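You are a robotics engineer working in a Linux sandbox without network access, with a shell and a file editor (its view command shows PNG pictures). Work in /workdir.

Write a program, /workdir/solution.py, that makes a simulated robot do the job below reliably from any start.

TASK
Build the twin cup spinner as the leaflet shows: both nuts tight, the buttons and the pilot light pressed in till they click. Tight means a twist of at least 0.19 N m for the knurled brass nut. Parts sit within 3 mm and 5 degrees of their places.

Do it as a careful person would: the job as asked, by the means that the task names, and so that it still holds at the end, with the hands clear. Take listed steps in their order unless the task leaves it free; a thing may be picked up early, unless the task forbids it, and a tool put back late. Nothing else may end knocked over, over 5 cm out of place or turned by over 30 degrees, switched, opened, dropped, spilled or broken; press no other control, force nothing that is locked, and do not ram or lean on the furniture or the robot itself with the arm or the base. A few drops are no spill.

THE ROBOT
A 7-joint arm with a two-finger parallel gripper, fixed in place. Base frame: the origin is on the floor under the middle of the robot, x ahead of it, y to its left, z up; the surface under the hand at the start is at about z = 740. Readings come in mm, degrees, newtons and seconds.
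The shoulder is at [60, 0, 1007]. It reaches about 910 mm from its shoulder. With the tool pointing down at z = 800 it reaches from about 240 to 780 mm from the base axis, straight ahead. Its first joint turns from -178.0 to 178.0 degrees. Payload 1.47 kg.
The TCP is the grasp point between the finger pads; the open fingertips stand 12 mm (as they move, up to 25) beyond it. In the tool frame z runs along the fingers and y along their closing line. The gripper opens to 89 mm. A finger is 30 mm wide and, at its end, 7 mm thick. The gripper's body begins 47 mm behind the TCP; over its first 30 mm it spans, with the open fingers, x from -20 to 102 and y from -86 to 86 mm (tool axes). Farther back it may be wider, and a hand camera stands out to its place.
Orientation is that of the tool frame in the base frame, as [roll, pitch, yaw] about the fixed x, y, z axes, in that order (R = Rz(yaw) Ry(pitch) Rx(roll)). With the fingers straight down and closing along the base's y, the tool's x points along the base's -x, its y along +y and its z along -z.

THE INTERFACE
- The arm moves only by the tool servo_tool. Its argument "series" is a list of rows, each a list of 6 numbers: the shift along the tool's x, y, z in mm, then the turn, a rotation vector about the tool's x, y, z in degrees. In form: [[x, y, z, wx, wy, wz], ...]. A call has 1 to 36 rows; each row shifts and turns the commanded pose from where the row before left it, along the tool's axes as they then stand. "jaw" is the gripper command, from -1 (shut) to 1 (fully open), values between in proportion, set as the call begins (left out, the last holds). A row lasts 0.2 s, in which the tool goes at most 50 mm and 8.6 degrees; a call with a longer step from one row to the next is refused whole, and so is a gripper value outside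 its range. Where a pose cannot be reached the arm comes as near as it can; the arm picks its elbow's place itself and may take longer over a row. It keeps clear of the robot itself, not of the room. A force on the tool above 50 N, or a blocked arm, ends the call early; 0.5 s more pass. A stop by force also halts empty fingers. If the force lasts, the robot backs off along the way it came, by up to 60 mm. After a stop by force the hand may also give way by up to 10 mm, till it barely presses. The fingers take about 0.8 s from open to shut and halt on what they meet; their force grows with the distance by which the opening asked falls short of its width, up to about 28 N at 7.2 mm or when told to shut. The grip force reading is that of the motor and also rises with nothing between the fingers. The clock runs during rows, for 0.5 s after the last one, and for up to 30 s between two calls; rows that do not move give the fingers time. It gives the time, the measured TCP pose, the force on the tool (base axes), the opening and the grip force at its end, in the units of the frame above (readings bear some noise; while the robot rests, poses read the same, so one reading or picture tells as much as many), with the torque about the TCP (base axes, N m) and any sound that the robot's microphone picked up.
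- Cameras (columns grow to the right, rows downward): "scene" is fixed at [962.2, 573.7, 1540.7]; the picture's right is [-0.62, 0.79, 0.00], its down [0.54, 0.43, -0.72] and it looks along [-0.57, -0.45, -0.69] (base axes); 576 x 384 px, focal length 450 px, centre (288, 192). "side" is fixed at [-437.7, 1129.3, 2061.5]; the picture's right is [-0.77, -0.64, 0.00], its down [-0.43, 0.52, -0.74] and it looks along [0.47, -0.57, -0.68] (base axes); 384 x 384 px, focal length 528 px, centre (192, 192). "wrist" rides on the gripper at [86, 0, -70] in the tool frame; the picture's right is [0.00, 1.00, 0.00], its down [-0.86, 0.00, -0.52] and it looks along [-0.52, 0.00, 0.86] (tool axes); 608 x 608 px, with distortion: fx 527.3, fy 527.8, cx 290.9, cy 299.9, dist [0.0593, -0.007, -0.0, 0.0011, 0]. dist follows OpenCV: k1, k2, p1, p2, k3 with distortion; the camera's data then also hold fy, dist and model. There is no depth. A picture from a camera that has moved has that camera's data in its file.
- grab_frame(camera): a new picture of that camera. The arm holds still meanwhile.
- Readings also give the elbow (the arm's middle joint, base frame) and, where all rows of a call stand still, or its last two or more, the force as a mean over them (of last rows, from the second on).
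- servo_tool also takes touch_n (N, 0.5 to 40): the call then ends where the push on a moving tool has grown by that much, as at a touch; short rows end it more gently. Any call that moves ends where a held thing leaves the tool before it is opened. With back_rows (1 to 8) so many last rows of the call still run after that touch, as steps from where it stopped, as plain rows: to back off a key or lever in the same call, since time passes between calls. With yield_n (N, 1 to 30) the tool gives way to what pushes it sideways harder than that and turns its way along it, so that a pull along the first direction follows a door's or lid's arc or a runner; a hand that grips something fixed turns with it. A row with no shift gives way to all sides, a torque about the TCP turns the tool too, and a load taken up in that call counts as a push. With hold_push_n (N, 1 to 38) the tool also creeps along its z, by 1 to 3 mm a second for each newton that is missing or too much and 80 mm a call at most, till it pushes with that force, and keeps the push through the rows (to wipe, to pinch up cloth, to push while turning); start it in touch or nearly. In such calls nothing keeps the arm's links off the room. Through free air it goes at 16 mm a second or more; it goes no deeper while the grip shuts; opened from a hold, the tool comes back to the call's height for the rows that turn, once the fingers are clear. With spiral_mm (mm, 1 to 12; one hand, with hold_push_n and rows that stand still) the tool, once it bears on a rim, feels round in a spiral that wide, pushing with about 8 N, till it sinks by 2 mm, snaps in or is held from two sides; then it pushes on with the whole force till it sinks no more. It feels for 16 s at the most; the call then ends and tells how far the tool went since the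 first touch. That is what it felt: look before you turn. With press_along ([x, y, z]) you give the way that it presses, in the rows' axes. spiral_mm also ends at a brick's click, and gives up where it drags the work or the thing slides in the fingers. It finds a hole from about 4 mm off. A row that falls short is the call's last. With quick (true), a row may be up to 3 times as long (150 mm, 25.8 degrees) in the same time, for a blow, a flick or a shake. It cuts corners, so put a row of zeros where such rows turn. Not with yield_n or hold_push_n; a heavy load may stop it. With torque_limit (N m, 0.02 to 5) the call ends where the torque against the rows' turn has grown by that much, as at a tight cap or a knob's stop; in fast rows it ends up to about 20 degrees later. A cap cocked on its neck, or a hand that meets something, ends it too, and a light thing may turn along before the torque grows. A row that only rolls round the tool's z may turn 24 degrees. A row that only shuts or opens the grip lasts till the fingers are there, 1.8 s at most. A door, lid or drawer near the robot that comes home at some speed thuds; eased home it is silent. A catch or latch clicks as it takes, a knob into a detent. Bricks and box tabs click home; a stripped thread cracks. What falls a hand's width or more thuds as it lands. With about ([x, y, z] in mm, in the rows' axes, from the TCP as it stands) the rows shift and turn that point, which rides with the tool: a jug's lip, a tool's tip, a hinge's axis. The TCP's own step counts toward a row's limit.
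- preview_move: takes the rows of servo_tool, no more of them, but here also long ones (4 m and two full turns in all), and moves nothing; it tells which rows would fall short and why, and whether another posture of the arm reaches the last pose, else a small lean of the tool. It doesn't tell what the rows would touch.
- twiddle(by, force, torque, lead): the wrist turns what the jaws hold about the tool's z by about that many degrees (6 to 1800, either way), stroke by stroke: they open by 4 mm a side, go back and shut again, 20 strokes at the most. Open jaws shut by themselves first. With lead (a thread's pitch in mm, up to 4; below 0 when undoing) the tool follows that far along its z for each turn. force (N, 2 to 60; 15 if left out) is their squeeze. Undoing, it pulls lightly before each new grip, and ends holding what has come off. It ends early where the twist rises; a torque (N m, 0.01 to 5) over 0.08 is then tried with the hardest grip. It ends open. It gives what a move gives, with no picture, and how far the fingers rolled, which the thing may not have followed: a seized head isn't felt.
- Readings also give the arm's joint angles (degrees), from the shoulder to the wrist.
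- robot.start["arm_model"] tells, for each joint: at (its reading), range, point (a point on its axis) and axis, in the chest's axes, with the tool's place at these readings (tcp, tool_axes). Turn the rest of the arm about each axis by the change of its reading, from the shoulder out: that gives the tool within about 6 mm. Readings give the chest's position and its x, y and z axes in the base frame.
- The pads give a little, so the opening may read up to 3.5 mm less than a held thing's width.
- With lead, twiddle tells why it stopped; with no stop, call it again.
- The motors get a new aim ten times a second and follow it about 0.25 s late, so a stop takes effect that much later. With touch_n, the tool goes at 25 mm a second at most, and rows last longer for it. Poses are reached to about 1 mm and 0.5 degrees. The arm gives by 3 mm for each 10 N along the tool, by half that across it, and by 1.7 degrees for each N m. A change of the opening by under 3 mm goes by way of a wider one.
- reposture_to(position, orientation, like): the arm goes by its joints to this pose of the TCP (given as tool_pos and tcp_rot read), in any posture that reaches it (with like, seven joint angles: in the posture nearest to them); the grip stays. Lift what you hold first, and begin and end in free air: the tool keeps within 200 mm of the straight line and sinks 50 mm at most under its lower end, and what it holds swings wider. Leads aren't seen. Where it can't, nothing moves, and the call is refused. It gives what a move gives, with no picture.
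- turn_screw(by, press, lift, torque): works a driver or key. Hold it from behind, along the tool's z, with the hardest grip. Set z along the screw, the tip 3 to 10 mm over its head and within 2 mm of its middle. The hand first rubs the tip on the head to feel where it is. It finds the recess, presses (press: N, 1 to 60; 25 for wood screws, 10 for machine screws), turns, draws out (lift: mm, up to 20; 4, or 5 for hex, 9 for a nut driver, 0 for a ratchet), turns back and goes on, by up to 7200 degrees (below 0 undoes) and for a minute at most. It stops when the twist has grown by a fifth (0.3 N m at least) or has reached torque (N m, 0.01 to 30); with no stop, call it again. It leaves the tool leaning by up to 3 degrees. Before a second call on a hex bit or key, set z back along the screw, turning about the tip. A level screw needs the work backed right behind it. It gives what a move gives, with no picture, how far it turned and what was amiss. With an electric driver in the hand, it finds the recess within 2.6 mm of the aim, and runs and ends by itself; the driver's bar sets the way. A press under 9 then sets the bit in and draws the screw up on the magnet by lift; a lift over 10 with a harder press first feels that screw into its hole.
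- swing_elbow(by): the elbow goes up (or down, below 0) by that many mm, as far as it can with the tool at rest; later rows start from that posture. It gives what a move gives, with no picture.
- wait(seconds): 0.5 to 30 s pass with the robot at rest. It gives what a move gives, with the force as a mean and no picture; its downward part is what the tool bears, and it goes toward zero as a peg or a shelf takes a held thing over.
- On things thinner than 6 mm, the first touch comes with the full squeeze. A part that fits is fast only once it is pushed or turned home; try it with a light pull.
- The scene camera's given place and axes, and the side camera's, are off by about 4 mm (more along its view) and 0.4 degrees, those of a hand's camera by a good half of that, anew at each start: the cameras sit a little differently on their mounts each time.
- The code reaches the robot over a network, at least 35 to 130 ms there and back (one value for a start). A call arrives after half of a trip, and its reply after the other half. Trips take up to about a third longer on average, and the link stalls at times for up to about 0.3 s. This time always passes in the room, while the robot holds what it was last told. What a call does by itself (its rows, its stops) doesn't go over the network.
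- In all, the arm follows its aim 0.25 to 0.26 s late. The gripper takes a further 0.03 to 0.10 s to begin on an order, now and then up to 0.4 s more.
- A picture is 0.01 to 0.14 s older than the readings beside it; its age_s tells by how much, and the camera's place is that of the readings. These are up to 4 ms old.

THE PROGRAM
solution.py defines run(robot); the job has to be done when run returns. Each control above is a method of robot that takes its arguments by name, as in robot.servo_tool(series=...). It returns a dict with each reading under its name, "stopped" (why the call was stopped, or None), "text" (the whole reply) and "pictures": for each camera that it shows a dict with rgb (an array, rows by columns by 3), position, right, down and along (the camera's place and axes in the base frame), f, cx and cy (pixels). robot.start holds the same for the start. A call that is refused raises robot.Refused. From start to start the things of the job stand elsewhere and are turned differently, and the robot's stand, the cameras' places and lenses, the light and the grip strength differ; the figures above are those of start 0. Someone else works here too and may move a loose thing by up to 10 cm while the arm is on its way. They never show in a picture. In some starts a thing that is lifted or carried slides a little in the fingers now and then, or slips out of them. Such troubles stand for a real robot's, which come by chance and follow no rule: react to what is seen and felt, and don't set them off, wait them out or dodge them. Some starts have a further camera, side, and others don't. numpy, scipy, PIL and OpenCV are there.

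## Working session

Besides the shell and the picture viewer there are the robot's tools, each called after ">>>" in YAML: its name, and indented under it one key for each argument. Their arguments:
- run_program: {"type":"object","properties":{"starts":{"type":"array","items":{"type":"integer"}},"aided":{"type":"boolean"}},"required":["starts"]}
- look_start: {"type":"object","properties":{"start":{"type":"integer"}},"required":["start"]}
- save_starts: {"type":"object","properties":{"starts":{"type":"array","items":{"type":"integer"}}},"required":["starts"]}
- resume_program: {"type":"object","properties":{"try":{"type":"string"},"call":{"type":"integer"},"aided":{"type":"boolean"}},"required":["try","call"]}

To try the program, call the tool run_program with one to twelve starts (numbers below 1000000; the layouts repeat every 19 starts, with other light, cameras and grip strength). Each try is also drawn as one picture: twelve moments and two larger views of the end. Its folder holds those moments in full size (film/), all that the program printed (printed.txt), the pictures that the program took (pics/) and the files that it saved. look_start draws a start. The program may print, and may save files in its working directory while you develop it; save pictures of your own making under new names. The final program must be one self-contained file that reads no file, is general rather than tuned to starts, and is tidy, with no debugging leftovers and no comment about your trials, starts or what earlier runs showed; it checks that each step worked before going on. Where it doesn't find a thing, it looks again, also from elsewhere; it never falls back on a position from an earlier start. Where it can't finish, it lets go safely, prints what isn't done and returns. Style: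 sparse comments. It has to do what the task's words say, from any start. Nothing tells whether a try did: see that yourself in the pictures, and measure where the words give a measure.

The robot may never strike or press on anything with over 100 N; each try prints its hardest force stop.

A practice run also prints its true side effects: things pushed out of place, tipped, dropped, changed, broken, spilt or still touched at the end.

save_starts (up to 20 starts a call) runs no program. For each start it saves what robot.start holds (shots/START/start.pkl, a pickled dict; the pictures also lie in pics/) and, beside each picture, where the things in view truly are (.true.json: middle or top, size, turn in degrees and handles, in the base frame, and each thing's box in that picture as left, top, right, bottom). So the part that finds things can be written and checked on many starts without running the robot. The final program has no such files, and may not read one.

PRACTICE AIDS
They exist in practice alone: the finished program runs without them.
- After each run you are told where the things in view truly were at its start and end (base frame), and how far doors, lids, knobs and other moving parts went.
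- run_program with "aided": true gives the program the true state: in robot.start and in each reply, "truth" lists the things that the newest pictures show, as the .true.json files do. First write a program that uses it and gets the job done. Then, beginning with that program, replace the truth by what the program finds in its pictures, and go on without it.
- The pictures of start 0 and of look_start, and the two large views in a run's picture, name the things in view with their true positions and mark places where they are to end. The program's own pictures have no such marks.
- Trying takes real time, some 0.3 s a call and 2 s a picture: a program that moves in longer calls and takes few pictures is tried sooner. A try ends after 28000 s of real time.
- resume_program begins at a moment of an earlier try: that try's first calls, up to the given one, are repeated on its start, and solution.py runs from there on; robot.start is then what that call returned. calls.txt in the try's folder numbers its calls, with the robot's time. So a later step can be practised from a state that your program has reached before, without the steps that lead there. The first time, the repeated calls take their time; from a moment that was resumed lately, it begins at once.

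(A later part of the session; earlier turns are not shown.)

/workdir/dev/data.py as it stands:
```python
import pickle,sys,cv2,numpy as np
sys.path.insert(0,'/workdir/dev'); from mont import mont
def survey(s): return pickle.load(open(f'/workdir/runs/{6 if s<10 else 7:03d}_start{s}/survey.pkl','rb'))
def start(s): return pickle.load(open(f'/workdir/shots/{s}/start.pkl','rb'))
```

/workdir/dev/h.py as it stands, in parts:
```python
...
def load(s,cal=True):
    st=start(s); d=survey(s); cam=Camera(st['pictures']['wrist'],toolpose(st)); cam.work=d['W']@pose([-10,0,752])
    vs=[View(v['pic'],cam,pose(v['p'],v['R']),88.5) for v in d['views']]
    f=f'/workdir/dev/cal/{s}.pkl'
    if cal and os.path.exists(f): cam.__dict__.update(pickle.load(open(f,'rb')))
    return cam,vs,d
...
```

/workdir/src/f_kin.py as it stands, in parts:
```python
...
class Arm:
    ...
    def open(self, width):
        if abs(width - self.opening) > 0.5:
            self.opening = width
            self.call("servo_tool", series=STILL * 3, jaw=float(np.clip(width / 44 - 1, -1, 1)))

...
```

```bash
cd /workdir && cat src/i_job.py
```

```text
# ---------------------------------------------------------------- the job

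FIXTURES = [(PLATE, np.eye(4)), (FURNITURE, np.eye(4))]
SURVEY = [(-140, 0), (-140, -210), (-140, -420), (70, -420), (-40, -310), (70, -200),
          (70, 210), (150, 350), (70, 450), (-40, 520), (-140, 420), (-40, 320), (-140, 210)]
OUTSKIRTS = [(-140, 600), (170, 560), (230, 250), (120, 60), (0, -60), (220, -420), (-40, -540)]


class Part:
    """T is None while the part is lost; near is where it was last."""

    def __init__(self, kind):
        self.kind, self.T, self.near = kind, None, None

    def lose(self):
        self.T, self.near = None, self.T[:3, 3]


class Job:
    def __init__(self, robot):
        self.arm, self.places = Arm(robot), leaflet()
        self.parts = [Part(place.kind) for place in self.places]
        self.ground = Relief().plus(FIXTURES + [(RACKS, np.eye(4))])
        self.held = self.grasp = None
        self.mirages = []

    @property
    def loose(self):
        built = [place.part for place in self.places]
        return [part for part in self.parts if part not in built and part is not self.held]

    @property
    def undone(self):
        return [place for place in self.places if place.part is None]

    def things(self, *but):
        return [(part.kind.shape, part.T) for part in self.parts
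                if part.T is not None and part not in but and part is not self.held]

    def planner(self, *but):
        return Planner(self.arm, self.ground.plus(self.things(*but)))

    def overhead(self):
        """A planner that also keeps clear of parts not yet found."""
        return Planner(self.arm, Relief(np.maximum(self.ground.plus(self.things()).z, 110)))

    def travel(self, goal, planner=None):
        load = apply(self.grasp, self.held.kind.shape.cloud[::2]) if self.held else None
        first, *rest = (planner or self.planner()).way(goal, load)
        self.arm.move(first, 35)
        for T in rest:
            self.arm.reposture(T)
        self.arm.move(goal, 30)

    def look(self, planner, target, *wishes):
        self.travel(planner.viewpoint(np.array(target, float), *wishes), planner)
        self.arm.open(88)
        return self.arm.picture()

    # -------------------------------------------------------- finding things

    def find_plate(self):
        arm, camera = self.arm, self.arm.camera
        plate = Kind("plate", PLATE, SAME, [Z], [])
        arm.move(shifted(arm.aim, max(0, 1130 - arm.aim[2, 3]) * Z), 30)
        first = heading(arm.measured[:3, 3])
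        for side in (0, -30, 30, -60, 60, -15, 15, -45, 45, -90, 90):
            camera.work = pose(R=turn(Z, first + side)) @ pose((560, 0, 740 - TABLE))
            try:
                arm.reposture(pose((-38, 0, 370), turn(Y, -31) @ FLIP))
            except Trouble:
                continue
            view = arm.picture()
            fits = [fit(PLATE, T, [view], (9, 9, 9, 0.01, 0.01, 4), (10, 6, 3))
                    for T in Search(plate, [view], []).by_top(view, Z)]
            for T in best([(agreement(PLATE, T, [view]), T) for T in fits], 1):
                LOG("plate", side, agreement(PLATE, T, [view]), view.shows(apply(T, PLATE.edge)).mean())
                if agreement(PLATE, T, [view]) > 0.35 and view.shows(apply(T, PLATE.edge)).mean() > 0.6:
                    camera.work = camera.work @ T
                    return view
        raise Trouble("the plate was not found")

    def calibrate(self, views, overhead):
        """Finds the work frame and the camera's mount from the plate, seen from all sides."""
        camera = self.arm.camera
        for y, distance in ((0, 400), (90, 300), (-40, 300), (90, 300), (-40, 300), (90, 300), (0, 340)):
            views.append(self.look(overhead, (0, y, 20), (distance, distance + 50), (25, 45), views))
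        camera.work = camera.work @ fit(PLATE, np.eye(4), views, (8, 8, 8, 0.01, 0.01, 2), (16, 10, 5, 3), mount_slack=(4, 0.6))
        board = np.array([(x, y, 0.0) for x in range(-190, -115, 5) for y in range(-400, 400, 5)])
        logs = np.log(4 + np.vstack([view.colours(view.project(board))[view.shows(board)] for view in views]))
        wood = np.exp(np.median(logs - logs[:, 1:2], 0) + np.median(logs[:, 1])) - 4
        camera.gain = (WOOD / wood).astype(np.float32)

    def survey(self):
        camera, overhead = self.arm.camera, self.overhead()
        views = [self.find_plate()]
        self.calibrate(views, overhead)
        views += [self.look(overhead, (x, y, 0), (400, 360), (0, 7)) for x, y in SURVEY]
        self.spot(views, 0.3)
        camera.work = camera.work @ fit(PLATE, np.eye(4), views, (2, 2, 2, 0.01, 0.01, 1), (3, 2, 2),
                                        self.things(), mount_slack=(2, 0.3))
        if any(part.T is None for part in self.parts):
            self.spot(views + self.sweep(), 0.22)

    def sweep(self):
        overhead = self.overhead()
        return [self.look(overhead, (x, y, 0), (340, 380), (10, 22)) for x, y in SURVEY + OUTSKIRTS]

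    def search(self, kind, views, *but):
        return Search(kind, views, FIXTURES + self.things(*but))

    def spot(self, views, least):
        """Seeks the loose parts that are lost, or that these pictures no longer show where they were."""
        for part in self.loose:
            if part.T is not None:
                search = self.search(part.kind, views, part)
                if search.exposed(part.T) and search.rating(search.refined(part.T)) < 0.2:
                    part.lose()
        for kind in (hood, foam_arm, pan, button, pilot, post, tube, motor, roller, nut):
            lost = [part for part in self.loose if part.kind is kind and part.T is None]
            found = self.search(kind, views).run(len(lost)) if lost else []
            LOG("spot", kind.name, [(round(score, 2), T[:3, 3].round().tolist()) for score, T in found], skip=not lost)
            found = [(score * 0.7 ** sum(other is kind and norm(at - T[:3, 3]) < 15 for other, at in self.mirages), T)
                     for score, T in found]
            for part, T in zip(lost, best([row for row in found if row[0] > least], len(lost))):
                part.T = T

    def seek(self, part):
        """Looks again for a lost part, first around where it was and then everywhere."""
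        overhead, views = self.overhead(), []
        if part.near is not None:
            for slants in ((0, 7), (18, 26), (18, 26), (18, 26)):
                views.append(self.look(overhead, part.near * (1, 1, 0), (380, 340), slants, views))
            self.spot(views, 0.36)
        if part.T is None:
            self.spot(views + self.sweep(), 0.18)
        if part.T is None:
            raise Trouble(f"a {part.kind.name} was not found")

    def inspect(self, part):
        """Finds the part's exact pose in close pictures, which it returns."""
        kind = part.kind
        for least in (0.38, 0.33, 0.28):
            if part.T is None:
                self.seek(part)
            planner, target = self.planner(), part.T[:3, 3]
            distances = 175 + 1.3 * kind.shape.radius + np.array([0, 45, 100])
            views = [self.look(planner, target, distances + 30, (10, 24), (), kind.shape.radius)]
            while len(views) < 5:
                views.append(self.look(planner, target, distances, (38, 52), views, kind.shape.radius))
                T, score, lead = self.search(kind, views, part).settle(part.T)
                LOG("inspect", kind.name, SHOW(T), score, lead, views=views, T=T, T0=part.T, others=self.things(part), kind=kind.name)
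                if score < 0.6 * least or (lead > 8 and score > least):
                    break
            if score > least:
                part.T = T
                return views
            self.mirages.append((kind, target))
            part.lose()
        raise Trouble(f"a {kind.name} could not be made out")

    def seated(self, part, place, views):
        shape, others = part.kind.shape, FIXTURES + self.things(part)
        T = fit(shape, place.goal, views, (2, 2, 1, 1.5, 1.5, 3), (8, 4, 2), others)
        LOG("placed", part.kind.name, (T - place.T)[:3, 3], part.kind.apart(T, place.T), agreement(shape, T, views, others, 3),
            views=views, T=T, others=self.things(part), kind=part.kind.name)
        if agreement(shape, T, views, others, 3) < 0.4 or not place.holds(T):
            return False
        part.T = T
        return True

    def audit(self):
        """Looks over the parts that only lie in their places, and marks those that have left them as undone."""
        overhead, views = self.overhead(), []
        lying = [place for place in self.places if place.part and place.kind in (post, roller, pan, foam_arm)]
        for slants in ((40, 52), (40, 52), (40, 52), (10, 24)) if lying else ():
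            views.append(self.look(overhead, (0, -30, 35), (300, 350), slants, views))
        for place in lying:
            if self.search(place.kind, views, place.part).exposed(place.T) and not self.seated(place.part, place, views):
                place.part = None

    # -------------------------------------------------------- handling

    def take(self, part, move, views):
        arm, shape, others = self.arm, part.kind.shape, FIXTURES + self.things(part)
        arm.open(move.opening)
        self.travel(part.T @ move.grip.T @ pose(-STANDOFF * Z))
        view = arm.picture()
        T = fit(shape, part.T, [view] + views, (1, 1, 1, 0.2, 0.2, 2), (5, 2), others)
        LOG("pregrasp", SHOW(inv(part.T) @ T), agreement(shape, T, [view], others, 4), views=[view], T=T, kind=part.kind.name)
        if agreement(shape, T, [view], others, 4) < 0.2 and view.shows(apply(T, shape.edge), others).mean() > 0.3:
            raise Trouble(f"the {part.kind.name} has moved")
        part.T, goal = T, T @ move.grip.T
        if arm.touch(goal, 6, 5) and gap(arm.tool, goal)[0] > 1.5:
            raise Trouble(f"the fingers met something beside the {part.kind.name}")
        arm.open(0)
        LOG("closed", arm.width, move.grip.width, SHOW(inv(goal) @ arm.tool), arm.reading["ft_force"])
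        if not -4.5 < arm.width - move.grip.width < 2:
            arm.open(max(move.opening, arm.width + 6))
            raise Trouble(f"the fingers missed the {part.kind.name}")
        self.held, self.grasp = part, shifted(inv(move.grip.T), (inv(arm.tool) @ goal)[:3, 3] * (1, 0, 1))
        if arm.touch(shifted(arm.aim, 26 * Z), 18, 5):
            raise Trouble(f"the {part.kind.name} is caught")
        self.check_grasp()

    def check_grasp(self):
        view, kind = self.arm.picture(), self.held.kind
        grasp, score = in_fingers(kind, self.grasp, view)
        LOG("inhand", SHOW(grasp @ inv(self.grasp))[3:], (grasp - self.grasp)[:3, 3], score, self.arm.width,
            views=[view], T=view.tool @ grasp, T0=view.tool @ self.grasp, kind=kind.name)
        if self.arm.width < 4 or score < 0.2:
            raise Trouble(f"the {kind.name} is not in the fingers as it was")
        self.grasp = grasp

    def bring(self, target, entry):
        """Carries the part to just over its target; returns the tool pose that sets it there."""
        arm, kind = self.arm, self.held.kind
        self.travel(shifted(target @ inv(self.grasp), (entry + 18) * Z))
        self.check_grasp()
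        tool = target @ inv(self.grasp)
        if arm.touch(shifted(tool, (entry + 3) * Z), 6, 4):
            raise Trouble(f"the {kind.name} met something on its way")
        foot = np.r_[target[:2, 3], apply(target, kind.shape.cloud)[:, 2].min()]
        arm.home_in(shifted(tool, (entry + 3) * Z), apply(inv(tool), foot))
        return tool

    def lower(self, tool):
        """Lowers the part till it bears on something; returns how far it is over its seat."""
        arm = self.arm
        if arm.tool[2, 3] - tool[2, 3] < 35 or not arm.touch(shifted(tool, 22 * Z), 5, 2.5):
            arm.touch(shifted(tool, -5 * Z), 6)
        LOG("lower", (arm.tool - tool)[:3, 3], arm.reading["ft_force"], arm.reading["stopped"] is not None)
        return arm.tool[2, 3] - tool[2, 3]

    def let_go(self):
        arm, part = self.arm, self.held
        opening = self.planner().jaws(arm.tool, arm.width, -1.5)[1] or arm.width + 6
        part.T, self.held = arm.tool @ self.grasp, None
        arm.open(opening)
        arm.move(arm.aim @ pose(-STANDOFF * Z), 10)

    def set_down(self, target):
        self.lower(self.bring(target, 2))
        self.let_go()

    def insert(self, target, place):
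        arm, kind = self.arm, place.kind
        allowed = 2.2 + PROUD.get(kind, 0)
        for spiral in (2, 3, 4):
            tool = self.bring(target, place.entry)
            if self.lower(tool) > allowed:
                arm.feel("servo_tool", series=STILL * 10, hold_push_n=6, spiral_mm=spiral, press_along=(-arm.tool[2, :3]).tolist())
                LOG("spiral", (arm.tool - tool)[:3, 3], TEXT(arm.reading))
            if arm.tool[2, 3] - tool[2, 3] <= allowed:
                return self.let_go()
            arm.touch(shifted(arm.aim, (tool[2, 3] + place.entry + 10 - arm.aim[2, 3]) * Z), 18, 4)
        raise Trouble(f"the {kind.name} did not go in")

    def over(self, place, height, opening):
        """Brings the hand upright over a fastener; returns the tool pose that has the fingertips at this height."""
        arm, planner = self.arm, self.planner()
        tools = np.array([pose(np.r_[place.goal[:2, 3], height + fingertip(opening)], S @ FLIP) for S in SPIN])
        costs = planner.rate(tools + pose(20 * Z) - np.eye(4), np.full(len(tools), opening), STANDOFF)[0]
        tool = tools[np.argmin(costs + [gap(T, arm.tool)[1] / 20 for T in tools])]
        arm.open(opening)
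        self.travel(shifted(tool, 35 * Z), planner)
        arm.move(shifted(tool, 12 * Z))
        arm.home_in(shifted(tool, 12 * Z), np.zeros(3))
        return tool

    def tighten(self, part, place):
        arm = self.arm
        tool = self.over(place, part.T[2, 3] - 2, 36)
        arm.touch(tool, 6, 3)
        arm.open(0)
        tight = False
        if abs(arm.width - 24) < 3:
            arm.feel("servo_tool", series=STILL * 5, hold_push_n=6)
            LOG("nut", (arm.tool - tool)[:3, 3], part.T[2, 3] - place.T[2, 3])
            for _ in range(5):
                tight = "torque asked for" in (arm.feel("twiddle", by=1800, torque=0.3, lead=1) or "")
                LOG("twiddle", (arm.tool - tool)[:3, 3], TEXT(arm.reading))
                if arm.reading["stopped"]:
                    break
        part.T = shifted(place.T, max(0, part.T[2, 3] - place.T[2, 3] + arm.tool[2, 3] - tool[2, 3]) * Z)
        arm.open(38)
        arm.move(shifted(arm.aim, STANDOFF * Z), 10)
        return tight and part.T[2, 3] - place.T[2, 3] < 2.5

    def press(self, part, place):
        """Presses on the cap with shut fingers till it clicks."""
        arm = self.arm
        tool = self.over(place, place.T[2, 3] + 10, 0)
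        for force in (16, 24, 34):
            if "snap" not in arm.heard:
                arm.touch(shifted(tool, -14 * Z), force)
                LOG("press", force, (arm.tool - tool)[:3, 3], TEXT(arm.reading))
                arm.move(shifted(tool, 6 * Z), 5)
        arm.move(shifted(tool, STANDOFF * Z), 10)
        part.T = place.goal
        return "snap" in arm.heard

    # -------------------------------------------------------- the steps

    def neighbours(self, part, place):
        return best([(other.kind.shape.radius - min(gap(other.T, part.T)[0], gap(other.T, place.T)[0]), other)
                     for other in self.loose if other is not part and other.T is not None], 4)

    def clear_away(self, part):
        views = self.inspect(part)
        part.T, move = self.planner(part).transfer(part.kind, part.T)
        if move is None:
            raise Trouble(f"a {part.kind.name} is in the way")
        self.take(part, move, views)
        self.set_down(move.target)

    def fetch(self, part, place, views):
        """Makes one move toward having the part in its place; tells whether it is there now."""
        kind, neighbours = part.kind, self.neighbours(part, place)
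        for other in neighbours:
            if Relief().plus([(other.kind.shape, other.T)]).grown(2).room(apply(place.goal, kind.shape.cloud)) < 0:
                return self.clear_away(other)
        part.T, move = self.planner(part).transfer(kind, part.T, place)
        if move is None:
            for other in neighbours:
                if self.planner(part, other).transfer(kind, part.T, place)[1]:
                    return self.clear_away(other)
            raise Trouble(f"there is no way to take the {kind.name}")
        LOG("plan", move.final, SHOW(part.T @ move.grip.T), SHOW(move.target @ move.grip.T), move.grip.width, move.opening)
        self.take(part, move, views)
        if move.final:
            self.insert(move.target, place)
        else:
            self.set_down(move.target)
        return move.final

    def build(self, place):
        part = min((part for part in self.loose if part.kind is place.kind),
                   key=lambda part: 1e4 if part.T is None else gap(part.T, place.T)[0])
        if place.tries == 1:
            self.arm.heard = ""
        views = self.inspect(part)
        done = place.holds(part.T)
        if not done and self.fetch(part, place, views):
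            done = place.kind in PROUD or self.seated(part, place, [self.arm.picture()])
        if done and place.kind is nut:
            done = self.tighten(part, place)
        elif done and place.kind in PROUD and "snap" not in self.arm.heard:
            done = self.press(part, place)
        place.part = part if done else None

    def free_hand(self):
        """Puts back what the fingers still hold and draws them away; returns a part that has fallen from them."""
        arm, part = self.arm, self.held
        arm.call("wait", seconds=1)
        if part and arm.width > 4:
            with contextlib.suppress(Trouble):
                self.travel(shifted(part.T @ inv(self.grasp), 30 * Z))
            if arm.width > 4:
                arm.touch(shifted(arm.aim, (TABLE - arm.aim[2, 3]) * Z), 5, 2)
                return self.let_go()
        if part:
            part.T, self.held = arm.tool @ self.grasp, None
            part.lose()
        if arm.tool[2, 3] < 170:
            arm.touch(arm.aim @ pose(-STANDOFF * Z), 15, 5)
        return part

    def recover(self):
        for _ in range(3):
            with contextlib.suppress(Trouble):
                fallen = self.free_hand()
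                if fallen:
                    self.seek(fallen)
                    self.audit()
                return

    def work(self):
        self.survey()
        while self.undone:
            place = self.undone[0]
            place.tries += 1
            if place.tries > 10:
                raise Trouble(f"the {place.kind.name} could not be built in")
            try:
                self.build(place)
                if not self.undone:
                    self.audit()
            except Trouble as trouble:
                print(f"Trying again: {trouble}")
                LOG("TROUBLE", trouble)
                self.recover()


def run(robot):
    job = Job(robot)
    try:
        job.work()
    except Trouble as trouble:
        print(f"Giving up: {trouble}")
        job.recover()
    if job.undone:
        print("Not done:", ", ".join(place.kind.name for place in job.undone))
    else:
        print("The spinner is built.")
```

```bash
cd /workdir && cat src/d_see.py src/g_bench.py
```

```text
# ---------------------------------------------------------------- pictures

# stuff: hue, half its range, least chroma
TINTS = {"red": (8, 21, 0.5), "pink": (-18, 19, 0.28), "purple": (-47, 24, 0.28), "green": (145, 38, 0.35),
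         "orange": (58, 10, 0.8), "yellow": (81, 12, 0.6), "brass": (83, 17, 0.56)}
WOOD = np.array([180, 153, 118])


def likeness(stuff, rgb):
    """How much colours look like a stuff, from 0 to 1; None for a stuff with no colour of its own."""
    if stuff not in TINTS and stuff not in ("black", "grey", "white"):
        return None
    logs = np.log(rgb + 4)
    a, b = logs[..., 0] - logs[..., 1], logs[..., 1] - logs[..., 2]
    chroma, light = np.hypot(a, b), rgb[..., 1]
    if stuff in TINTS:
        hue, half, least = TINTS[stuff]
        off = np.abs(wrap(np.degrees(np.arctan2(b, a)) - hue))
        return ramp(off, half + 4, half - 4) * ramp(chroma, 0.8 * least, 1.2 * least)
    if stuff == "black":
        return ramp(light, 100, 60) * ramp(chroma, 0.7, 0.45)
    return ramp(chroma, 0.36, 0.22) * (ramp(light, 50, 100) if stuff == "white" else ramp(light, 190, 150))


def sample(image, uv):
    flat = np.ascontiguousarray(uv, np.float32).reshape(-1, uv.shape[-2], 2)
    out = cv2.remap(image, flat, None, cv2.INTER_LINEAR, borderMode=cv2.BORDER_REPLICATE)
    return out.reshape(uv.shape[:-1] + image.shape[2:])


class Camera:
    """What is known of the wrist camera: its mount, its colour gains and the work frame that it looks at."""

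    def __init__(self, picture, tool):
        self.mount = inv(tool) @ pose(picture["position"], frame_yz(np.array(picture["down"]), picture["along"]))
        self.gain = np.ones(3, np.float32)
        self.work = np.eye(4)


class View:
    def __init__(self, picture, camera, hand, width):
        self.rgb, self.camera, self.hand, self.fingers = picture["rgb"], camera, hand, fingers(round(width))
        self.focal = np.array([picture["f"], picture.get("fy", picture["f"])])
        self.centre = np.array([picture["cx"], picture["cy"]])
        self.dist = np.array(picture.get("dist", np.zeros(5)), float)
        self.size = np.array(self.rgb.shape[1::-1])
        self.smooth = cv2.GaussianBlur(self.rgb.astype(np.float32), (0, 0), 0.7)

    @property
    def tool(self):
        return inv(self.camera.work) @ self.hand

    @property
    def T(self):
        return self.tool @ self.camera.mount

    @property
    def eye(self):
        return self.T[:3, 3]

    def colours(self, uv):
        return sample(self.smooth, uv) * self.camera.gain

    def project(self, points):
        local = apply(inv(self.T), points)
        depth = np.maximum(local[..., 2], 5)
        x, y = np.clip(local[..., 0] / depth, -1.5, 1.5), np.clip(local[..., 1] / depth, -1.5, 1.5)
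        k1, k2, p1, p2, k3 = self.dist
        r2 = x * x + y * y
        radial = 1 + r2 * (k1 + r2 * (k2 + r2 * k3))
        return np.stack([x * radial + 2 * p1 * x * y + p2 * (r2 + 2 * x * x),
                         y * radial + 2 * p2 * x * y + p1 * (r2 + 2 * y * y)], -1) * self.focal + self.centre

    def rays(self, uv):
        K = np.array([[self.focal[0], 0, self.centre[0]], [0, self.focal[1], self.centre[1]], [0, 0, 1]])
        xy = cv2.undistortPoints(np.array(uv, float).reshape(-1, 1, 2), K, self.dist)[:, 0]
        return unit(np.column_stack([xy, np.ones(len(xy))])) @ self.T[:3, :3].T

    def at_height(self, uv, z):
        rays = self.rays(uv)
        return self.eye + rays * ((z - self.eye[2]) / np.minimum(rays[:, 2], -0.05))[:, None]

    def shows(self, points, others=()):
        """Which points lie in the picture, hidden neither by the fingers nor by other shapes."""
        uv, eye = self.project(points), self.eye
        seen = ((uv > 3) & (uv < self.size - 4)).all(1)
        if not seen.any():
            return seen
        middle = points[seen].mean(0)
        ray, spread = unit(middle - eye), norm(points[seen] - middle, axis=1).max()
        for shape, T in [(self.fingers, self.tool), *others]:
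            if seen.any() and norm(np.cross(T[:3, 3] - eye, ray)) < shape.radius + spread:
                back = inv(T)
                shrink = -0.3 if shape is self.fingers else 0.8
                seen[seen] = ~shape.hides(apply(back, eye), apply(back, points[seen]), shrink)
        return seen


Edges = collections.namedtuple("Edges", "points pixels normal offset worth sure")


def match(shape, T, view, reach, others):
    """Seeks the shape's edges in a picture, up to reach pixels across their run."""
    points, tangents, sides, _ = shape.outline(apply(inv(T), view.eye), 1 / view.focal[0])
    seen = view.shows(apply(T, points), others)
    if seen.sum() < 4:
        return None
    points, tangents, sides = points[seen], tangents[seen], sides[seen]
    uv = view.project(apply(T, points))
    along = unit(view.project(apply(T, points + 0.1 * tangents)) - uv)
    normal = along[:, ::-1] * (-1, 1)
    steps = np.arange(-reach - 2.5, reach + 2.6, 0.5)
    lines = uv[:, None] + steps[:, None] * normal[:, None]
    left, middle, right = view.colours(np.array([lines + k * along[:, None] for k in (-1.5, 0, 1.5)]))
    profile, steps = (left + middle + right) / 3, steps[4:-4]
    slope = profile[:, 5:-3] - profile[:, 3:-5]
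    steep = norm(slope, axis=2)
    sure = (steep - 0.5 * norm((right - left)[:, 4:-4], axis=2) - 1) / (profile[:, 4:-4, 1] + 40)
    sure = np.maximum(sure, 0) / (np.abs(sure) + 0.04)
    sure[:, 1:-1] *= (steep[:, 1:-1] >= steep[:, 2:]) & (steep[:, 1:-1] > steep[:, :-2])
    sure[:, [0, -1]] = 0
    dark = np.isin(sides, ("black", "hole"))
    sure[slope.sum(2) * (1.0 * dark[:, :1] - dark[:, 1:]) < 0] *= 0.2
    border = sides[:, 0] != sides[:, 1]
    for stuff in set(sides[border].flat):
        rows = border & (sides == stuff).any(1)
        like = likeness(stuff, profile[rows])
        if like is not None:
            first = sides[rows, :1] == stuff
            inner, outer = np.where(first, like[:, :-8], like[:, 8:]), np.where(first, like[:, 8:], like[:, :-8])
            trust = 0.75 if stuff in TINTS else 0.4
            outer *= ~(sides[rows] == "hole").any(1, keepdims=True) * (1 if stuff in TINTS else 0.3)
            sure[rows] *= (1 - trust * (1 - inner)) * (1 - 0.8 * trust * outer)
    row, k = np.arange(len(uv)), (sure * np.exp(-(steps / reach) ** 2)).argmax(1).clip(1, len(steps) - 2)
    a, b, c = steep[row, k - 1], steep[row, k], steep[row, k + 1]
    offset = steps[k] + np.clip(0.25 * (a - c) / np.minimum(a - 2 * b + c, -1e-6), -0.25, 0.25)
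    return Edges(points, uv + offset[:, None] * normal, normal, offset, np.where(border, 1, 0.5), sure[row, k])


def fit(shape, T, views, slack, reaches=(6, 3, 2), others=(), axes=np.eye(3), mount_slack=(1e-4, 1e-4), prior=None):
    """Lays the shape's edges on the pictures; slack is how far it may be off along and about the axes."""
    camera, prior = views[0].camera, T if prior is None else prior
    slack = np.r_[slack, np.repeat(mount_slack, 3)] * np.tile(np.repeat([1, np.pi / 180], 3), 2)
    mount = camera.mount
    for reach in reaches:
        found = [(view, match(shape, T, view, reach, others)) for view in views]
        for _ in range(3):
            moved = inv(mount) @ camera.mount
            H = np.diag(slack ** -2.0)
            g = H @ np.r_[(T[:3, 3] - prior[:3, 3]) @ axes, rotvec(T[:3, :3] @ prior[:3, :3].T) @ axes,
                          moved[:3, 3], rotvec(moved[:3, :3])]
            for view, edges in found:
                if edges is None:
                    continue
                points, pixels, normal, _, worth, sure = edges
                C, points = view.T, apply(T, points)
                miss = ((view.project(points) - pixels) * normal).sum(1)
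                local = apply(inv(C), points)
                pull = np.column_stack([normal, -(normal * local[:, :2]).sum(1) / local[:, 2]])
                pull *= view.focal[0] / local[:, 2:]
                force = pull @ C[:3, :3].T
                J = np.hstack([force @ axes, np.cross(points - T[:3, 3], force) @ axes, -pull, -np.cross(local, pull)])
                scale = max(0.7, reach / 2.5)
                weight = worth * sure / (scale ** 2 + miss ** 2) / 3
                H += J.T @ (J * weight[:, None])
                g += J.T @ (weight * miss)
            step = -np.linalg.solve(H, g)
            T = pose(T[:3, 3] + axes @ step[:3], Rotation.from_rotvec(axes @ step[3:6]).as_matrix() @ T[:3, :3])
            if mount_slack[0] > 0.01:
                camera.mount = camera.mount @ small_pose(step[6:])
    return T


def facing(shape, T, view):
    """The skin that faces the camera: points, their stuff and how large they look."""
    eye = apply(inv(T), view.eye)
    area = (unit(eye - shape.skin) * shape.normal).sum(1)
    front = area > 0.15
    front[front] = ~shape.hides(eye, shape.skin[front])
    return apply(T, shape.skin[front]), shape.stuff[shape.skin_of[front]], area[front] * (1.6 * shape.pitch) ** 2


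def colouring(shape, colours, stuffs, area):
    """For each stuff, how much of its skin has a fitting colour, and how much shows."""
    tally = {}
    for stuff in set(stuffs):
        rows = stuffs == stuff
        like = likeness(stuff, colours[rows])
        if like is None:
            foreign = [likeness(other, colours[rows]) for other in set(shape.stuff) & set(TINTS)]
            if stuff == "hole" or not foreign:
                continue
            like = 1 - 0.6 * np.max(foreign, 0)
        tally[stuff] = np.array([like @ area[rows], area[rows].sum()])
    return tally


def blend(tallies):
    sums = [sum(tally.get(stuff, 0) for tally in tallies) for stuff in set().union(*tallies)]
    return np.average([good / total for good, total in sums], weights=[total ** 0.5 for _, total in sums]) if sums else 1.0


def hits(edges, reach):
    return np.minimum(1, 1.5 * edges.sure) * np.exp(-(1.2 * edges.offset / reach) ** 2)


def agreement(shape, T, views, others=(), reach=2):
    """How well the pictures bear out a pose, from 0 to 1."""
    found, expected, tallies = 0.0, 3.0, []
    for view in views:
        edges = match(shape, T, view, reach, others)
        if edges is None:
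            continue
        parallel = (edges.normal @ edges.normal.T) ** 40 @ edges.worth
        found += np.average(hits(edges, reach), weights=edges.worth / np.sqrt(parallel)) * edges.worth.sum()
        expected += edges.worth.sum()
        points, stuffs, area = facing(shape, T, view)
        seen = view.shows(points, others)
        if seen.any():
            tallies.append(colouring(shape, view.colours(view.project(points[seen])), stuffs[seen], area[seen]))
    return found / expected * blend(tallies)


def duel(shape, poses, views, others):
    """By how many edge points the first of two poses beats the second, where their outlines differ."""
    lead = 0.0
    for view in views:
        both = [match(shape, T, view, 3, others) for T in poses]
        if all(both):
            a, b = (view.project(apply(T, edges.points)) for T, edges in zip(poses, both))
            span = 0.8 * shape.pitch * view.focal[0] / norm(poses[0][:3, 3] - view.eye)
            for sign, edges, apart in ((1, both[0], b - a[:, None]), (-1, both[1], a - b[:, None])):
                shared = (np.abs(apart @ edges.normal[..., None])[..., 0] < 2) & (norm(apart, axis=2) < span + 2)
                lead += sign * (hits(edges, 3) - 0.3 * edges.worth ** 0.5)[~shared.any(1)].sum()
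    return lead


# ---------------------------------------------------------------- the bench

class Relief:
    """Heights over the work frame, one for each square millimetre."""
    CORNER = np.array([-450, -750])

    def __init__(self, z=None):
        self.z = np.full((950, 1600), TABLE, np.float32) if z is None else z

    def plus(self, things):
        z = self.z.copy()
        for shape, T in things:
            cloud = apply(T, shape.cloud)[:, :2] - self.CORNER
            (i, j), (k, l) = np.clip([cloud.min(0) - 4, cloud.max(0) + 5], 0, z.shape).astype(int)
            if k > i and l > j:
                z[i:k, j:l] = np.maximum(z[i:k, j:l], self.top(shape, T.tobytes(), i, j, k, l))
        return Relief(z)

    @staticmethod
    @functools.lru_cache(80)
    def top(shape, T, i, j, k, l):
        back, far = inv(np.frombuffer(T).reshape(4, 4)), 1e5
        cells = np.mgrid[i:k, j:l, 0:1].reshape(3, -1).T + np.r_[Relief.CORNER, 0.0]
        eye = cells.mean(0) + far * Z
        rays = unit(cells - eye)
        depth = [shape.cast(apply(back, eye), some @ back[:3, :3].T)[0] for some in np.array_split(rays, len(rays) // 20000 + 1)]
        return (far + np.concatenate(depth) * rays[:, 2]).reshape(k - i, l - j).astype(np.float32)

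    def grown(self, margin):
        size = 2 * margin + 1
        kernel = cv2.getStructuringElement(cv2.MORPH_ELLIPSE if margin < 7 else cv2.MORPH_RECT, (size, size))
        return Relief(cv2.dilate(self.z, kernel))

    def under(self, points):
        cell = np.clip(np.rint(points[..., :2]).astype(int) - self.CORNER, 0, np.array(self.z.shape) - 1)
        return self.z[cell[..., 0], cell[..., 1]]

    def room(self, points):
        """How far the points could sink before they touch."""
        return (points[..., 2] - self.under(points)).min(-1)


def on_table(p):
    return -245 < p[0] < 400 and -620 < p[1] < 700


def blobs(view, stuff):
    """Middles and areas, in pixels, of the patches of a colour."""
    mask = likeness(stuff, view.smooth[::2, ::2] * view.camera.gain) > 0.5
    mask = cv2.morphologyEx(mask.astype(np.uint8), cv2.MORPH_OPEN, np.ones((2, 2)))
    found = {}
    for gap in (3, 13) if stuff == "yellow" else (3,):
        _, _, stats, middles = cv2.connectedComponentsWithStats(cv2.morphologyEx(mask, cv2.MORPH_CLOSE, np.ones((gap, gap))))
        found.update({tuple(np.round(2 * m - 1)): 4 * row[4] for m, row in zip(middles[1:], stats[1:]) if row[4] > 8})
    return [(np.array(middle), area) for middle, area in found.items()]


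class Search:
    """Looks for parts of one kind in some pictures, among things whose places are known."""

    def __init__(self, kind, views, others):
        self.kind, self.shape, self.views, self.others = kind, kind.shape, views, others
        self.ground = Relief().plus(others)
        self.support = self.ground.plus([(RACKS, np.eye(4))])
        self.found = []

    def landed(self, T, ray):
        """The pose slid along a line of sight till it rests on something."""
        cloud = apply(T, self.shape.cloud[::3])
        first = T[:3, 3] + ray * (TABLE - cloud[:, 2].min()) / ray[2]
        shift = first - T[:3, 3]
        for _ in range(2):
            shift = shift - ray * min(self.ground.room(cloud + shift), 0) / ray[2]
        return shifted(T, shift)

    def by_colour(self, view, stuff, middle, pixels):
        shape, ray = self.shape, view.rays(middle)[0]
        spot = view.at_height(middle, 5)[0]
        size = pixels * (norm(spot - view.eye) / view.focal[0]) ** 2 * (ray @ view.T[:3, 2]) ** 3
        whole = (shape.stuff[shape.skin_of] == stuff).sum() * (1.6 * shape.pitch) ** 2
        taken = self.others + [(shape, T) for score, T in self.found if score > 0.45]
        if not (on_table(spot) and 0.03 < size / whole < 1.1 and view.shows(view.at_height(middle, 7), taken)[0]):
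            return []
        guesses = []
        for R in self.kind.attitudes:
            points, stuffs, area = facing(shape, pose(spot, R), view)
            mark = stuffs == stuff
            if 0.4 < area[mark].sum() / size < 4:
                T = self.landed(pose(2 * spot - np.average(points[mark], 0, area[mark]), R), ray)
                colours = view.colours(view.project(points + T[:3, 3] - spot))
                cover = min(1, area[mark].sum() / size * (norm(spot - view.eye) / norm(T[:3, 3] - view.eye)) ** 2)
                guesses.append((cover * blend([colouring(shape, colours, stuffs, area)]), T))
        return best(guesses, 30)

    def by_top(self, view, up):
        """Slides the outline of the part's top over the picture, rectified at that height."""
        shape, R = self.shape, swing(up, Z)
        points, tangents = (a @ R.T for a in shape.outline(400 * up, 1 / view.focal[0])[:2])
        level = np.median(points[:, 2])
        points, tangents = (a[np.abs(points[:, 2] - level) < 12] for a in (points, tangents))
        height = level - (shape.cloud @ up).min() - 3
        n = 400 if shape.radius < 45 else 256 if shape.radius < 60 else 200
        step = 1.3 * (view.eye[2] - height) / n
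        cells = np.mgrid[0:n, 0:n, 0:1][..., 0].transpose(1, 2, 0) - np.array([n / 2, n / 2, 0])
        plane = view.at_height(view.size / 2, height)[0] + step * cells
        uv = view.project(plane)
        image = cv2.GaussianBlur(view.colours(uv), (0, 0), 0.6)
        slope = cv2.Sobel(image, -1, 0, 1) + 1j * cv2.Sobel(image, -1, 1, 0)
        field = (slope ** 2).sum(2) * ((uv > 2) & (uv < view.size - 3)).all(2)
        spectrum = fft2(field / (np.abs(field) + (0.25 * (image[..., 1] + 40)) ** 2))
        spectrum *= np.exp(-14 * np.add.outer(fftfreq(n) ** 2, fftfreq(n) ** 2)).astype(np.float32)
        same = sum(angle(S @ up, up) < 1 for S in self.kind.turns)
        count = 1 if same > 4 else int(2.2 * norm(points[:, :2], axis=1).max() / step / same)
        top, yaws = np.zeros((n, n), np.float32), np.zeros((n, n))
        for yaw in np.arange(count) * 360 / same / count:
            template = np.zeros((n, n), np.complex64)
            i, j = np.rint((points @ turn(Z, yaw).T)[:, :2] / step).astype(int).T % n
            template[i, j] = -(tangents @ turn(Z, yaw).T @ (1, 1j, 0)) ** 2
            score = ifft2(spectrum * fft2(template).conj()).real
            yaws[score > top], top = yaw, np.maximum(top, score)
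        peaks = np.argwhere((top == cv2.dilate(top, np.ones((15, 15)))) & (top > 0))
        return [pose(plane[i, j] - level * Z, turn(Z, yaws[i, j]) @ R)
                for i, j in best([(top[i, j], (i, j)) for i, j in peaks], 5)]

    def rating(self, T):
        cloud = apply(T, self.shape.cloud)
        if not on_table(T[:3, 3]) or any(norm(T[:3, 3] - at[:3, 3]) < shape.radius + self.shape.radius
                                         and np.mean(shape.distance(apply(inv(at), cloud[::4])) < -1.5) > 0.12
                                         for shape, at in self.others):
            return 0.0
        floating, views = max(0, self.support.room(cloud) - 2), self.facing(T)
        return agreement(self.shape, T, views, self.others) / (1 + (floating / 12) ** 2) * (1 if views[1:] else 0.75)

    def facing(self, T):
        return [view for view in self.views if view.shows(apply(T, self.shape.edge[::5])).mean() > 0.3]

    def exposed(self, T):
        """Whether a part at T would show well in two of the pictures."""
        return sum(view.shows(apply(T, self.shape.edge[::5]), self.others).mean() > 0.4 for view in self.views) > 1

    def try_out(self, view, guesses, count):
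        rough = [(agreement(self.shape, T, [view], self.others, 5), T) for T in guesses if on_table(T[:3, 3])]
        for T in best([guess for guess in rough if guess[0] > 0.15], count):
            T = fit(self.shape, T, [view], (6, 6, 2, 6, 6, 15), (8, 4), self.others)
            T = fit(self.shape, T, self.facing(T) or [view], (4, 4, 5, 10, 10, 10), (9, 5, 3, 2), self.others)
            self.found.append((self.rating(T), T))

    def refined(self, T):
        return fit(self.shape, T, self.views, (6, 6, 6, 15, 15, 15), (14, 8, 4, 2), self.others)

    def settle(self, guess):
        """The best pose near a guess, its rating, and by how much it beats its lookalikes."""
        kind, shape = self.kind, self.shape
        T = self.refined(guess)
        self.found.append((self.rating(T), T))
        self.run(1)
        T = best([row for row in self.found if gap(row[1], guess)[0] < 20 + shape.radius / 2] or self.found, 1)[0]
        rivals = [self.refined(T @ pose(R=R)) for R in [np.eye(3), *kind.lookalikes]]
        ratings = [self.rating(T) for T in rivals]
        rivals = [(rating, T) for rating, T in zip(ratings, rivals) if rating >= 0.6 * max(ratings)]
        leads = [(min([duel(shape, (T, other), self.views, self.others) for _, other in rivals
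                       if kind.apart(other, T)[1] > 12], default=99) + 20 * (rating - max(ratings)), T) for rating, T in rivals]
        lead, T = max(leads, key=lambda row: row[0])
        up = max((kind.rests @ kind.turns).reshape(-1, 3), key=lambda up: T[2, :3] @ up)
        level = pose(T[:3, 3], swing(T[:3, :3] @ up, Z) @ T[:3, :3])
        if gap(level, T)[1] < 1 + 80 / shape.radius:
            T = fit(shape, level, self.views, (2, 2, 2, 0.01, 0.01, 3), (3, 2), self.others)
        return T, self.rating(T), lead

    def distinct(self, least):
        kept = []
        for score, T in sorted(self.found, key=lambda row: -row[0]):
            cloud = apply(T, self.shape.cloud[::3])
            if score > least and all(np.mean(self.shape.distance(apply(inv(at), cloud)) < 1) < 0.08 for _, at in kept):
                kept.append((score, T))
        return kept

    def run(self, count):
        for stuff in self.kind.marks:
            patches = [(-norm(middle - view.size * (0.5, 0.42)), (view, stuff, middle, pixels))
                       for view in self.views for middle, pixels in blobs(view, stuff)]
            for patch in best(patches, 150):
                if len(self.distinct(0.45)) < count:
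                    self.try_out(patch[0], self.by_colour(*patch), 6)
        for up in self.kind.rests if self.kind.flat_top else ():
            if len(self.distinct(0.45)) < count:
                for view in (view for view in self.views if angle(view.T[:3, 2], -Z) < 28):
                    guesses = [self.landed(T, unit(T[:3, 3] - view.eye)) for T in self.by_top(view, up)]
                    self.try_out(view, guesses, 3)
        return self.distinct(0.05)[:count + 1]


def in_fingers(kind, grasp, view):
    """How a part sits in the fingers, where it may have slid, and how well the picture bears that out."""
    shape, tool = kind.shape, view.tool
    firm = fit(shape, tool @ grasp, [view], (1, 0.3, 1, 0.5, 2, 0.5), (12, 6, 3), axes=tool[:3, :3])
    slides = [tool @ pose((x, 0, z + 15), turn(Y, pitch)) @ pose(-15 * Z) @ grasp
              for x in range(-12, 13, 4) for z in range(-8, 13, 4) for pitch in (-20, -8, 0, 8, 20)]
    slides = [fit(shape, T, [view], (4, 0.3, 4, 0.5, 8, 0.5), (18, 10, 5, 3), axes=tool[:3, :3])
              for T in [firm] + best([(agreement(shape, T, [view], reach=10), T) for T in slides], 6)]
    score, T = max(((agreement(shape, T, [view], reach=3), T) for T in slides), key=lambda row: row[0])
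    as_it_was = agreement(shape, firm, [view], reach=3)
    if score > (0.95 if gap(firm, tool @ grasp)[0] > 1.3 else 1.25) * as_it_was:
        return inv(tool) @ kind.nearest(T, firm), score
    return inv(tool) @ firm, as_it_was
```

```bash
cd /workdir && cat dev/h.py dev/hook.py dev/t5.py dev/ed.py dev/lg.py; ls runs dev shots | head -100
```

```text
import time,glob,os
exec(open('/workdir/dev/data.py').read())
for f in sorted(glob.glob('/workdir/src/*.py')): exec(compile(open(f).read(),f,'exec'))
np.set_printoptions(precision=2,suppress=True,linewidth=160)
def toolpose(r): return pose(r['tool_pos'],Rotation.from_euler('xyz',r['tcp_rot'],degrees=True).as_matrix())
def show(T): return np.r_[T[:3,3],Rotation.from_matrix(T[:3,:3]).as_euler('xyz',degrees=True)].round(2)
def load(s,cal=True):
    st=start(s); d=survey(s); cam=Camera(st['pictures']['wrist'],toolpose(st)); cam.work=d['W']@pose([-10,0,752])
    vs=[View(v['pic'],cam,pose(v['p'],v['R']),88.5) for v in d['views']]
    f=f'/workdir/dev/cal/{s}.pkl'
    if cal and os.path.exists(f): cam.__dict__.update(pickle.load(open(f,'rb')))
    return cam,vs,d
def overlay(items,v,size=450,full=False,pad=12):
    uvs=[v.project(apply(T,sh.outline(apply(inv(T),v.eye),1/v.focal[0])[0])) for sh,T in items]
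    uv=np.vstack(uvs); uv=uv[((uv>0)&(uv<607)).all(1)]
    if full or len(uv)<2: c=np.array([304,304.]); h=304
    else: c=(uv.min(0)+uv.max(0))/2; h=(uv.max(0)-uv.min(0)).max()/2+pad
    k=size/2/h
    im=cv2.warpAffine((255*(v.rgb[:,:,::-1]/255)**.75).astype(np.uint8),np.array([[k,0,k*(h-c[0])],[0,k,k*(h-c[1])]]),(size,size),flags=cv2.INTER_CUBIC)
    for u in (uv-c+h)*k: cv2.circle(im,tuple((u*16).astype(int)),14,(255,255,0),-1,cv2.LINE_AA,4)
    return im
class Log:
    def __init__(s,run):
        s.d=d=pickle.load(open(f'/workdir/runs/{run}/log.pkl','rb')); s.cam=Camera.__new__(Camera); s.cam.__dict__.update(d['cam']); s._v={}
        s.ev=d['ev']
    def v(s,i):
        if i not in s._v:
            e=s.d['views'][i]; s._v[i]=View({**e['pic'],'rgb':cv2.imdecode(e['pic']['rgb'],1)},s.cam,e['hand'],e['width']); s._v[i].id=i
        return s._v[i]
    def find(s,tag=None,kind=None): return [(t,k) for t,k in s.ev if (tag is None or t in tag) and (kind is None or k['kind']==kind)]
    def others(s,k): return FIXTURES+[(globals()[n],T) for n,T in k.get('others',[])]
import types
def restore(run,key):
    L=Log(run); st=dict(L.d['start']); st['pictures']=start(0)['pictures']; job=Job(types.SimpleNamespace(start=st)); job.arm.camera=L.cam
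    S=L.d['snap'][key]
    for p,T in zip(job.parts,S['parts']): p.T=None if T is None else np.array(T)
    for p,i in zip(job.places,S['places']): p.part=None if i is None else job.parts[i]
    job.arm.commanded=np.array(S['commanded']); return L,job


# ---- dev hook
import pickle, time, traceback, os
np.set_printoptions(precision=2, suppress=True, linewidth=200)
_EV, _VIEWS, _ST = [], [], dict(n=0, t0=time.time())
def SHOW(T): return np.r_[T[:3, 3], Rotation.from_matrix(T[:3, :3]).as_euler('xyz', degrees=True)].round(1)
def TEXT(r): return ' | '.join(l for l in r['text'].split('\n') if l.split(':')[0] not in ('time', 'tool_pos', 'tcp_rot', 'grasp_force', 'joint angles', 'elbow', 'chest position', 'chest axes'))
_SH = {id(v): k for k, v in list(globals().items()) if isinstance(v, Shape)}
def LOG(*a, **k):
    if k.pop('skip', 0): return
    if 'views' in k: k['views'] = [v.id for v in k['views']]
    if 'others' in k: k['others'] = [(_SH[id(s)], T) for s, T in k['others']]
    if k: k.setdefault('kind', _ST.get('kind')); _EV.append((a[0], k))
    _ST['out'].write(' '.join([f"[{_ST['n']}|{time.time()-_ST['t0']:.0f}s]"] + [f'{x:.2f}' if isinstance(x, float) else str(np.array(x)) if isinstance(x, tuple) else str(x) for x in a] + [str(k.get('views', ''))]).replace('np.float64', '') + '\n')
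_vi = View.__init__
def _vinit(self, picture, camera, hand, width):
    _vi(self, picture, camera, hand, width); self.id = len(_VIEWS)
    _VIEWS.append(dict(pic={**picture, 'rgb': cv2.imencode('.png', picture['rgb'], [cv2.IMWRITE_PNG_COMPRESSION, 1])[1]}, hand=hand, width=width))
View.__init__ = _vinit
class _Proxy:
    def __init__(s, r): s.r = r; s.start = r.start; s.Refused = r.Refused
    def __getattr__(s, n):
        f = getattr(s.r, n)
        def g(**k):
            _ST['n'] += 1; r = f(**k)
            if 'heard' in r['text'] or (r.get('stopped') and 'as was asked' not in r['stopped']): LOG('  !!', n, TEXT(r))
            return r
        return g
_build = Job.build
def _b(self, place):
    _ST['kind'] = place.kind.name; _ST['job'] = self; i = self.places.index(place)
    LOG('==== place', i, place.kind.name, 'robot time', self.arm.reading['time'], self.arm.reading['joint angles'])
    _ST.setdefault('snap', {}).setdefault(i + 100 * (place.tries - 1), dict(call=_ST['n'], i=i, cam={k: v.tolist() for k, v in self.arm.camera.__dict__.items()}, commanded=self.arm.commanded.tolist(), opening=float(self.arm.opening),
        parts=[None if p.T is None else p.T.tolist() for p in self.parts], places=[self.parts.index(p.part) if p.part in self.parts else None for p in self.places]))
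    if i >= STOP_AT: raise SystemExit
    if i in SKIP: place.part = Part(place.kind); place.part.T = place.T; return
    return _build(self, place)
Job.build = _b
_survey = Job.survey
def _s(self):
    _ST['job'] = self
    if not RESUME: return _survey(self)
    for k, v in RESUME['cam'].items(): setattr(self.arm.camera, k, np.array(v, np.float32 if k == 'gain' else float))
    self.arm.commanded = np.array(RESUME['commanded']); self.arm.opening = RESUME['opening']; _ST['n'] = RESUME['call']
    for p, T in zip(self.parts, RESUME['parts']): p.T = None if T is None else np.array(T)
    for p, i in zip(self.places, RESUME['places']): p.part = None if i is None else self.parts[i]
Job.survey = _s
_run = run
def run(robot):
    _ST['out'] = open('log.txt', 'w', buffering=1); _ST['t0'] = time.time()
    if RESUME and 'arm_model' not in robot.start: robot.start['arm_model'] = RESUME['arm_model']
    if RESUME and not robot.start.get('pictures', {}).get('wrist'): robot.start['pictures'] = dict(wrist=dict(position=[0, 0, 0], down=[0, 1, 0], along=[0, 0, 1]))
    try: _run(_Proxy(robot))
    except SystemExit: pass
    except BaseException: LOG(traceback.format_exc()); print(traceback.format_exc()[-300:])
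    job = _ST.get('job')
    pickle.dump(dict(ev=_EV, views=_VIEWS, cam=job.arm.camera.__dict__, snap=_ST.get('snap'), start={k: v for k, v in robot.start.items() if k != 'pictures'}), open('log.pkl', 'wb'))
exec(open('/workdir/dev/h.py').read())
import types
def LOG(*a,**k):
    if a[0]=='spot':
        n=sum(p.kind.name==a[1] for p in job.parts)
        if len(a[2])<n or a[2][n-1][0]<.42 or (len(a[2])>n and a[2][n][0]>a[2][n-1][0]-.12): print('  WEAK',a[1].split()[-1],' '.join(f'{s:.2f}'[1:]+'@%d,%d,%d'%tuple(p) for s,p in a[2]))
def SHOW(T): return show(T)
for s in map(int,sys.argv[1:]):
    cam,vs,d=load(s); job=Job(types.SimpleNamespace(start=start(s))); job.arm.camera=cam
    f=f'/workdir/dev/cal/parts{s}.pkl'; t=time.time(); print(s)
    if os.path.exists(f):
        for p,T in zip(job.parts,pickle.load(open(f,'rb'))): p.T=T
    else: job.spot(vs,.25); pickle.dump([p.T for p in job.parts],open(f,'wb'))
    for place,part in zip(job.places,job.parts):
        if part.T is None: print('missing',part.kind.name)
        else:
            if part.kind in(pan,post,hood,nut) and part.T[2,2]<-.5: part.T=part.T@pose(R=FLIP)
            for n in range(4):
                t=time.time(); T,m=job.planner(part).transfer(part.kind,part.T,place)
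                if n or not m or not m.final or m.grip.cost>50 or m.opening-m.grip.width<7: print(' ',part.kind.name,T[:3,3].round(),round(angle(T[:3,2],Z)),m and (m.final,m.grip.width,int(m.opening),m.grip.cost,'lean',round(angle((T@m.grip.T)[:3,2],-Z)),round(angle((m.target@m.grip.T)[:3,2],-Z))),round(time.time()-t),flush=True)
                if not m or m.final: break
                part.T=m.target
        part.T=place.T; place.part=part
def sub(f,*pairs):
    p='/workdir/src/'+f; s=open(p).read()
    for a,b in zip(pairs[::2],pairs[1::2]):
        assert s.count(a)==1,(s.count(a),a); s=s.replace(a,b)
    open(p,'w').write(s)
def swap(f,a,b,new):
    """replace from marker a up to (not including) marker b"""
    p='/workdir/src/'+f; s=open(p).read(); i=s.index(a); j=s.index(b,i+1) if b else len(s)
    open(p,'w').write(s[:i]+new+s[j:])
import sys,re
pat=sys.argv[2] if len(sys.argv)>2 else '.'
n=int(sys.argv[3]) if len(sys.argv)>3 else 170
for l in open(f'/workdir/runs/{sys.argv[1]}/log.txt'):
    if re.search(pat,l):
        l=re.sub(r'joints allow[^|]*\|?|; the commanded pose.*one|ft_force: [^|]*\||ft_torque: [^|]*\|','',l); l=re.sub(r'\s+',' ',l).replace('[ ','[').replace('. ',' ').replace('the tool went since the first touch','went')
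        print(l[:n])
dev:
adj.py
base.py
cal
data.py
ed.py
h.py
hook.py
k.py
lg.py
measure.py
mont.py
mount0.npy
old_see.py
survey_prog.py
t1.py
t2.py
t3.py
t4.py
t5.py
t6.py
t7.py
t8.py
tri.py
x1.py

runs:
002_start0
003_start0
004_start0
005_start0
006_start0
006_start1
006_start2
006_start3
006_start4
006_start5
006_start6
006_start7
006_start8
006_start9
007_start10
007_start11
007_start12
007_start13
007_start14
007_start15
007_start16
007_start17
007_start18
008_start9
009_start0
010_start0
010_start12
010_start9
011_start0
011_start12
011_start2
011_start9

shots:
0
1
10
11
12
13
14
15
16
17
18
2
3
4
5
6
7
8
9
```

```bash
cd /workdir && grep -h -m2 -i "refused" runs/011_start12/log.txt runs/011_start2/log.txt | cut -c1-600; grep -h -i -B2 "refus" runs/011_start12/calls.txt | cut -c1-400 | head -12; grep -h -i -B2 "refus" runs/011_start2/calls.txt | cut -c1-400 | head; cat dev/data.py; python3 - <<'E'
import pickle
d=pickle.load(open('/workdir/shots/0/start.pkl','rb')); print(d['arm_model'])
E
```

```text
[147|371s] TROUBLE reposture_to was refused: it found no way there; nothing moved 
[172|408s] TROUBLE reposture_to was refused: it found no way there; nothing moved 
[133|357s] TROUBLE reposture_to was refused: it found no way there; nothing moved 
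import pickle,sys,cv2,numpy as np
sys.path.insert(0,'/workdir/dev'); from mont import mont
def survey(s): return pickle.load(open(f'/workdir/runs/{6 if s<10 else 7:03d}_start{s}/survey.pkl','rb'))
def start(s): return pickle.load(open(f'/workdir/shots/{s}/start.pkl','rb'))
{'at': [68.56, -36.77, -35.17, 122.58, -20.17, 88.91, -140.51], 'range': [[-175.0, 175.0], [-116.0, 118.0], [-175.0, 175.0], [-3.0, 181.0], [-175.0, 175.0], [-95.0, 178.0], [-175.0, 175.0]], 'point': [[60.0, 0.0, 0.0], [60.0, 0.0, 0.0], [-4.1, -163.3, 234.7], [36.6, -142.3, 260.4], [318.8, 55.9, 326.6], [318.8, 55.9, 326.6], [377.5, 104.2, 229.6]], 'axis': [[0.0, 0.0, 1.0], [-0.9308, 0.3655, 0.0], [-0.2188, -0.5572, 0.801], [-0.5923, 0.7283, 0.3448], [0.7713, 0.6362, -0.019], [-0.6363, 0.7714, 0.0], [0.0, 0.0, -1.0]], 'slides': [False, False, False, False, False, False, False], 'tcp': [377.5, 104.2, 79.8], 'tool_axes': [[-1.0, -0.0004, 0.0], [-0.0004, 1.0, 0.0], [0.0, 0.0, -1.0]]}
```

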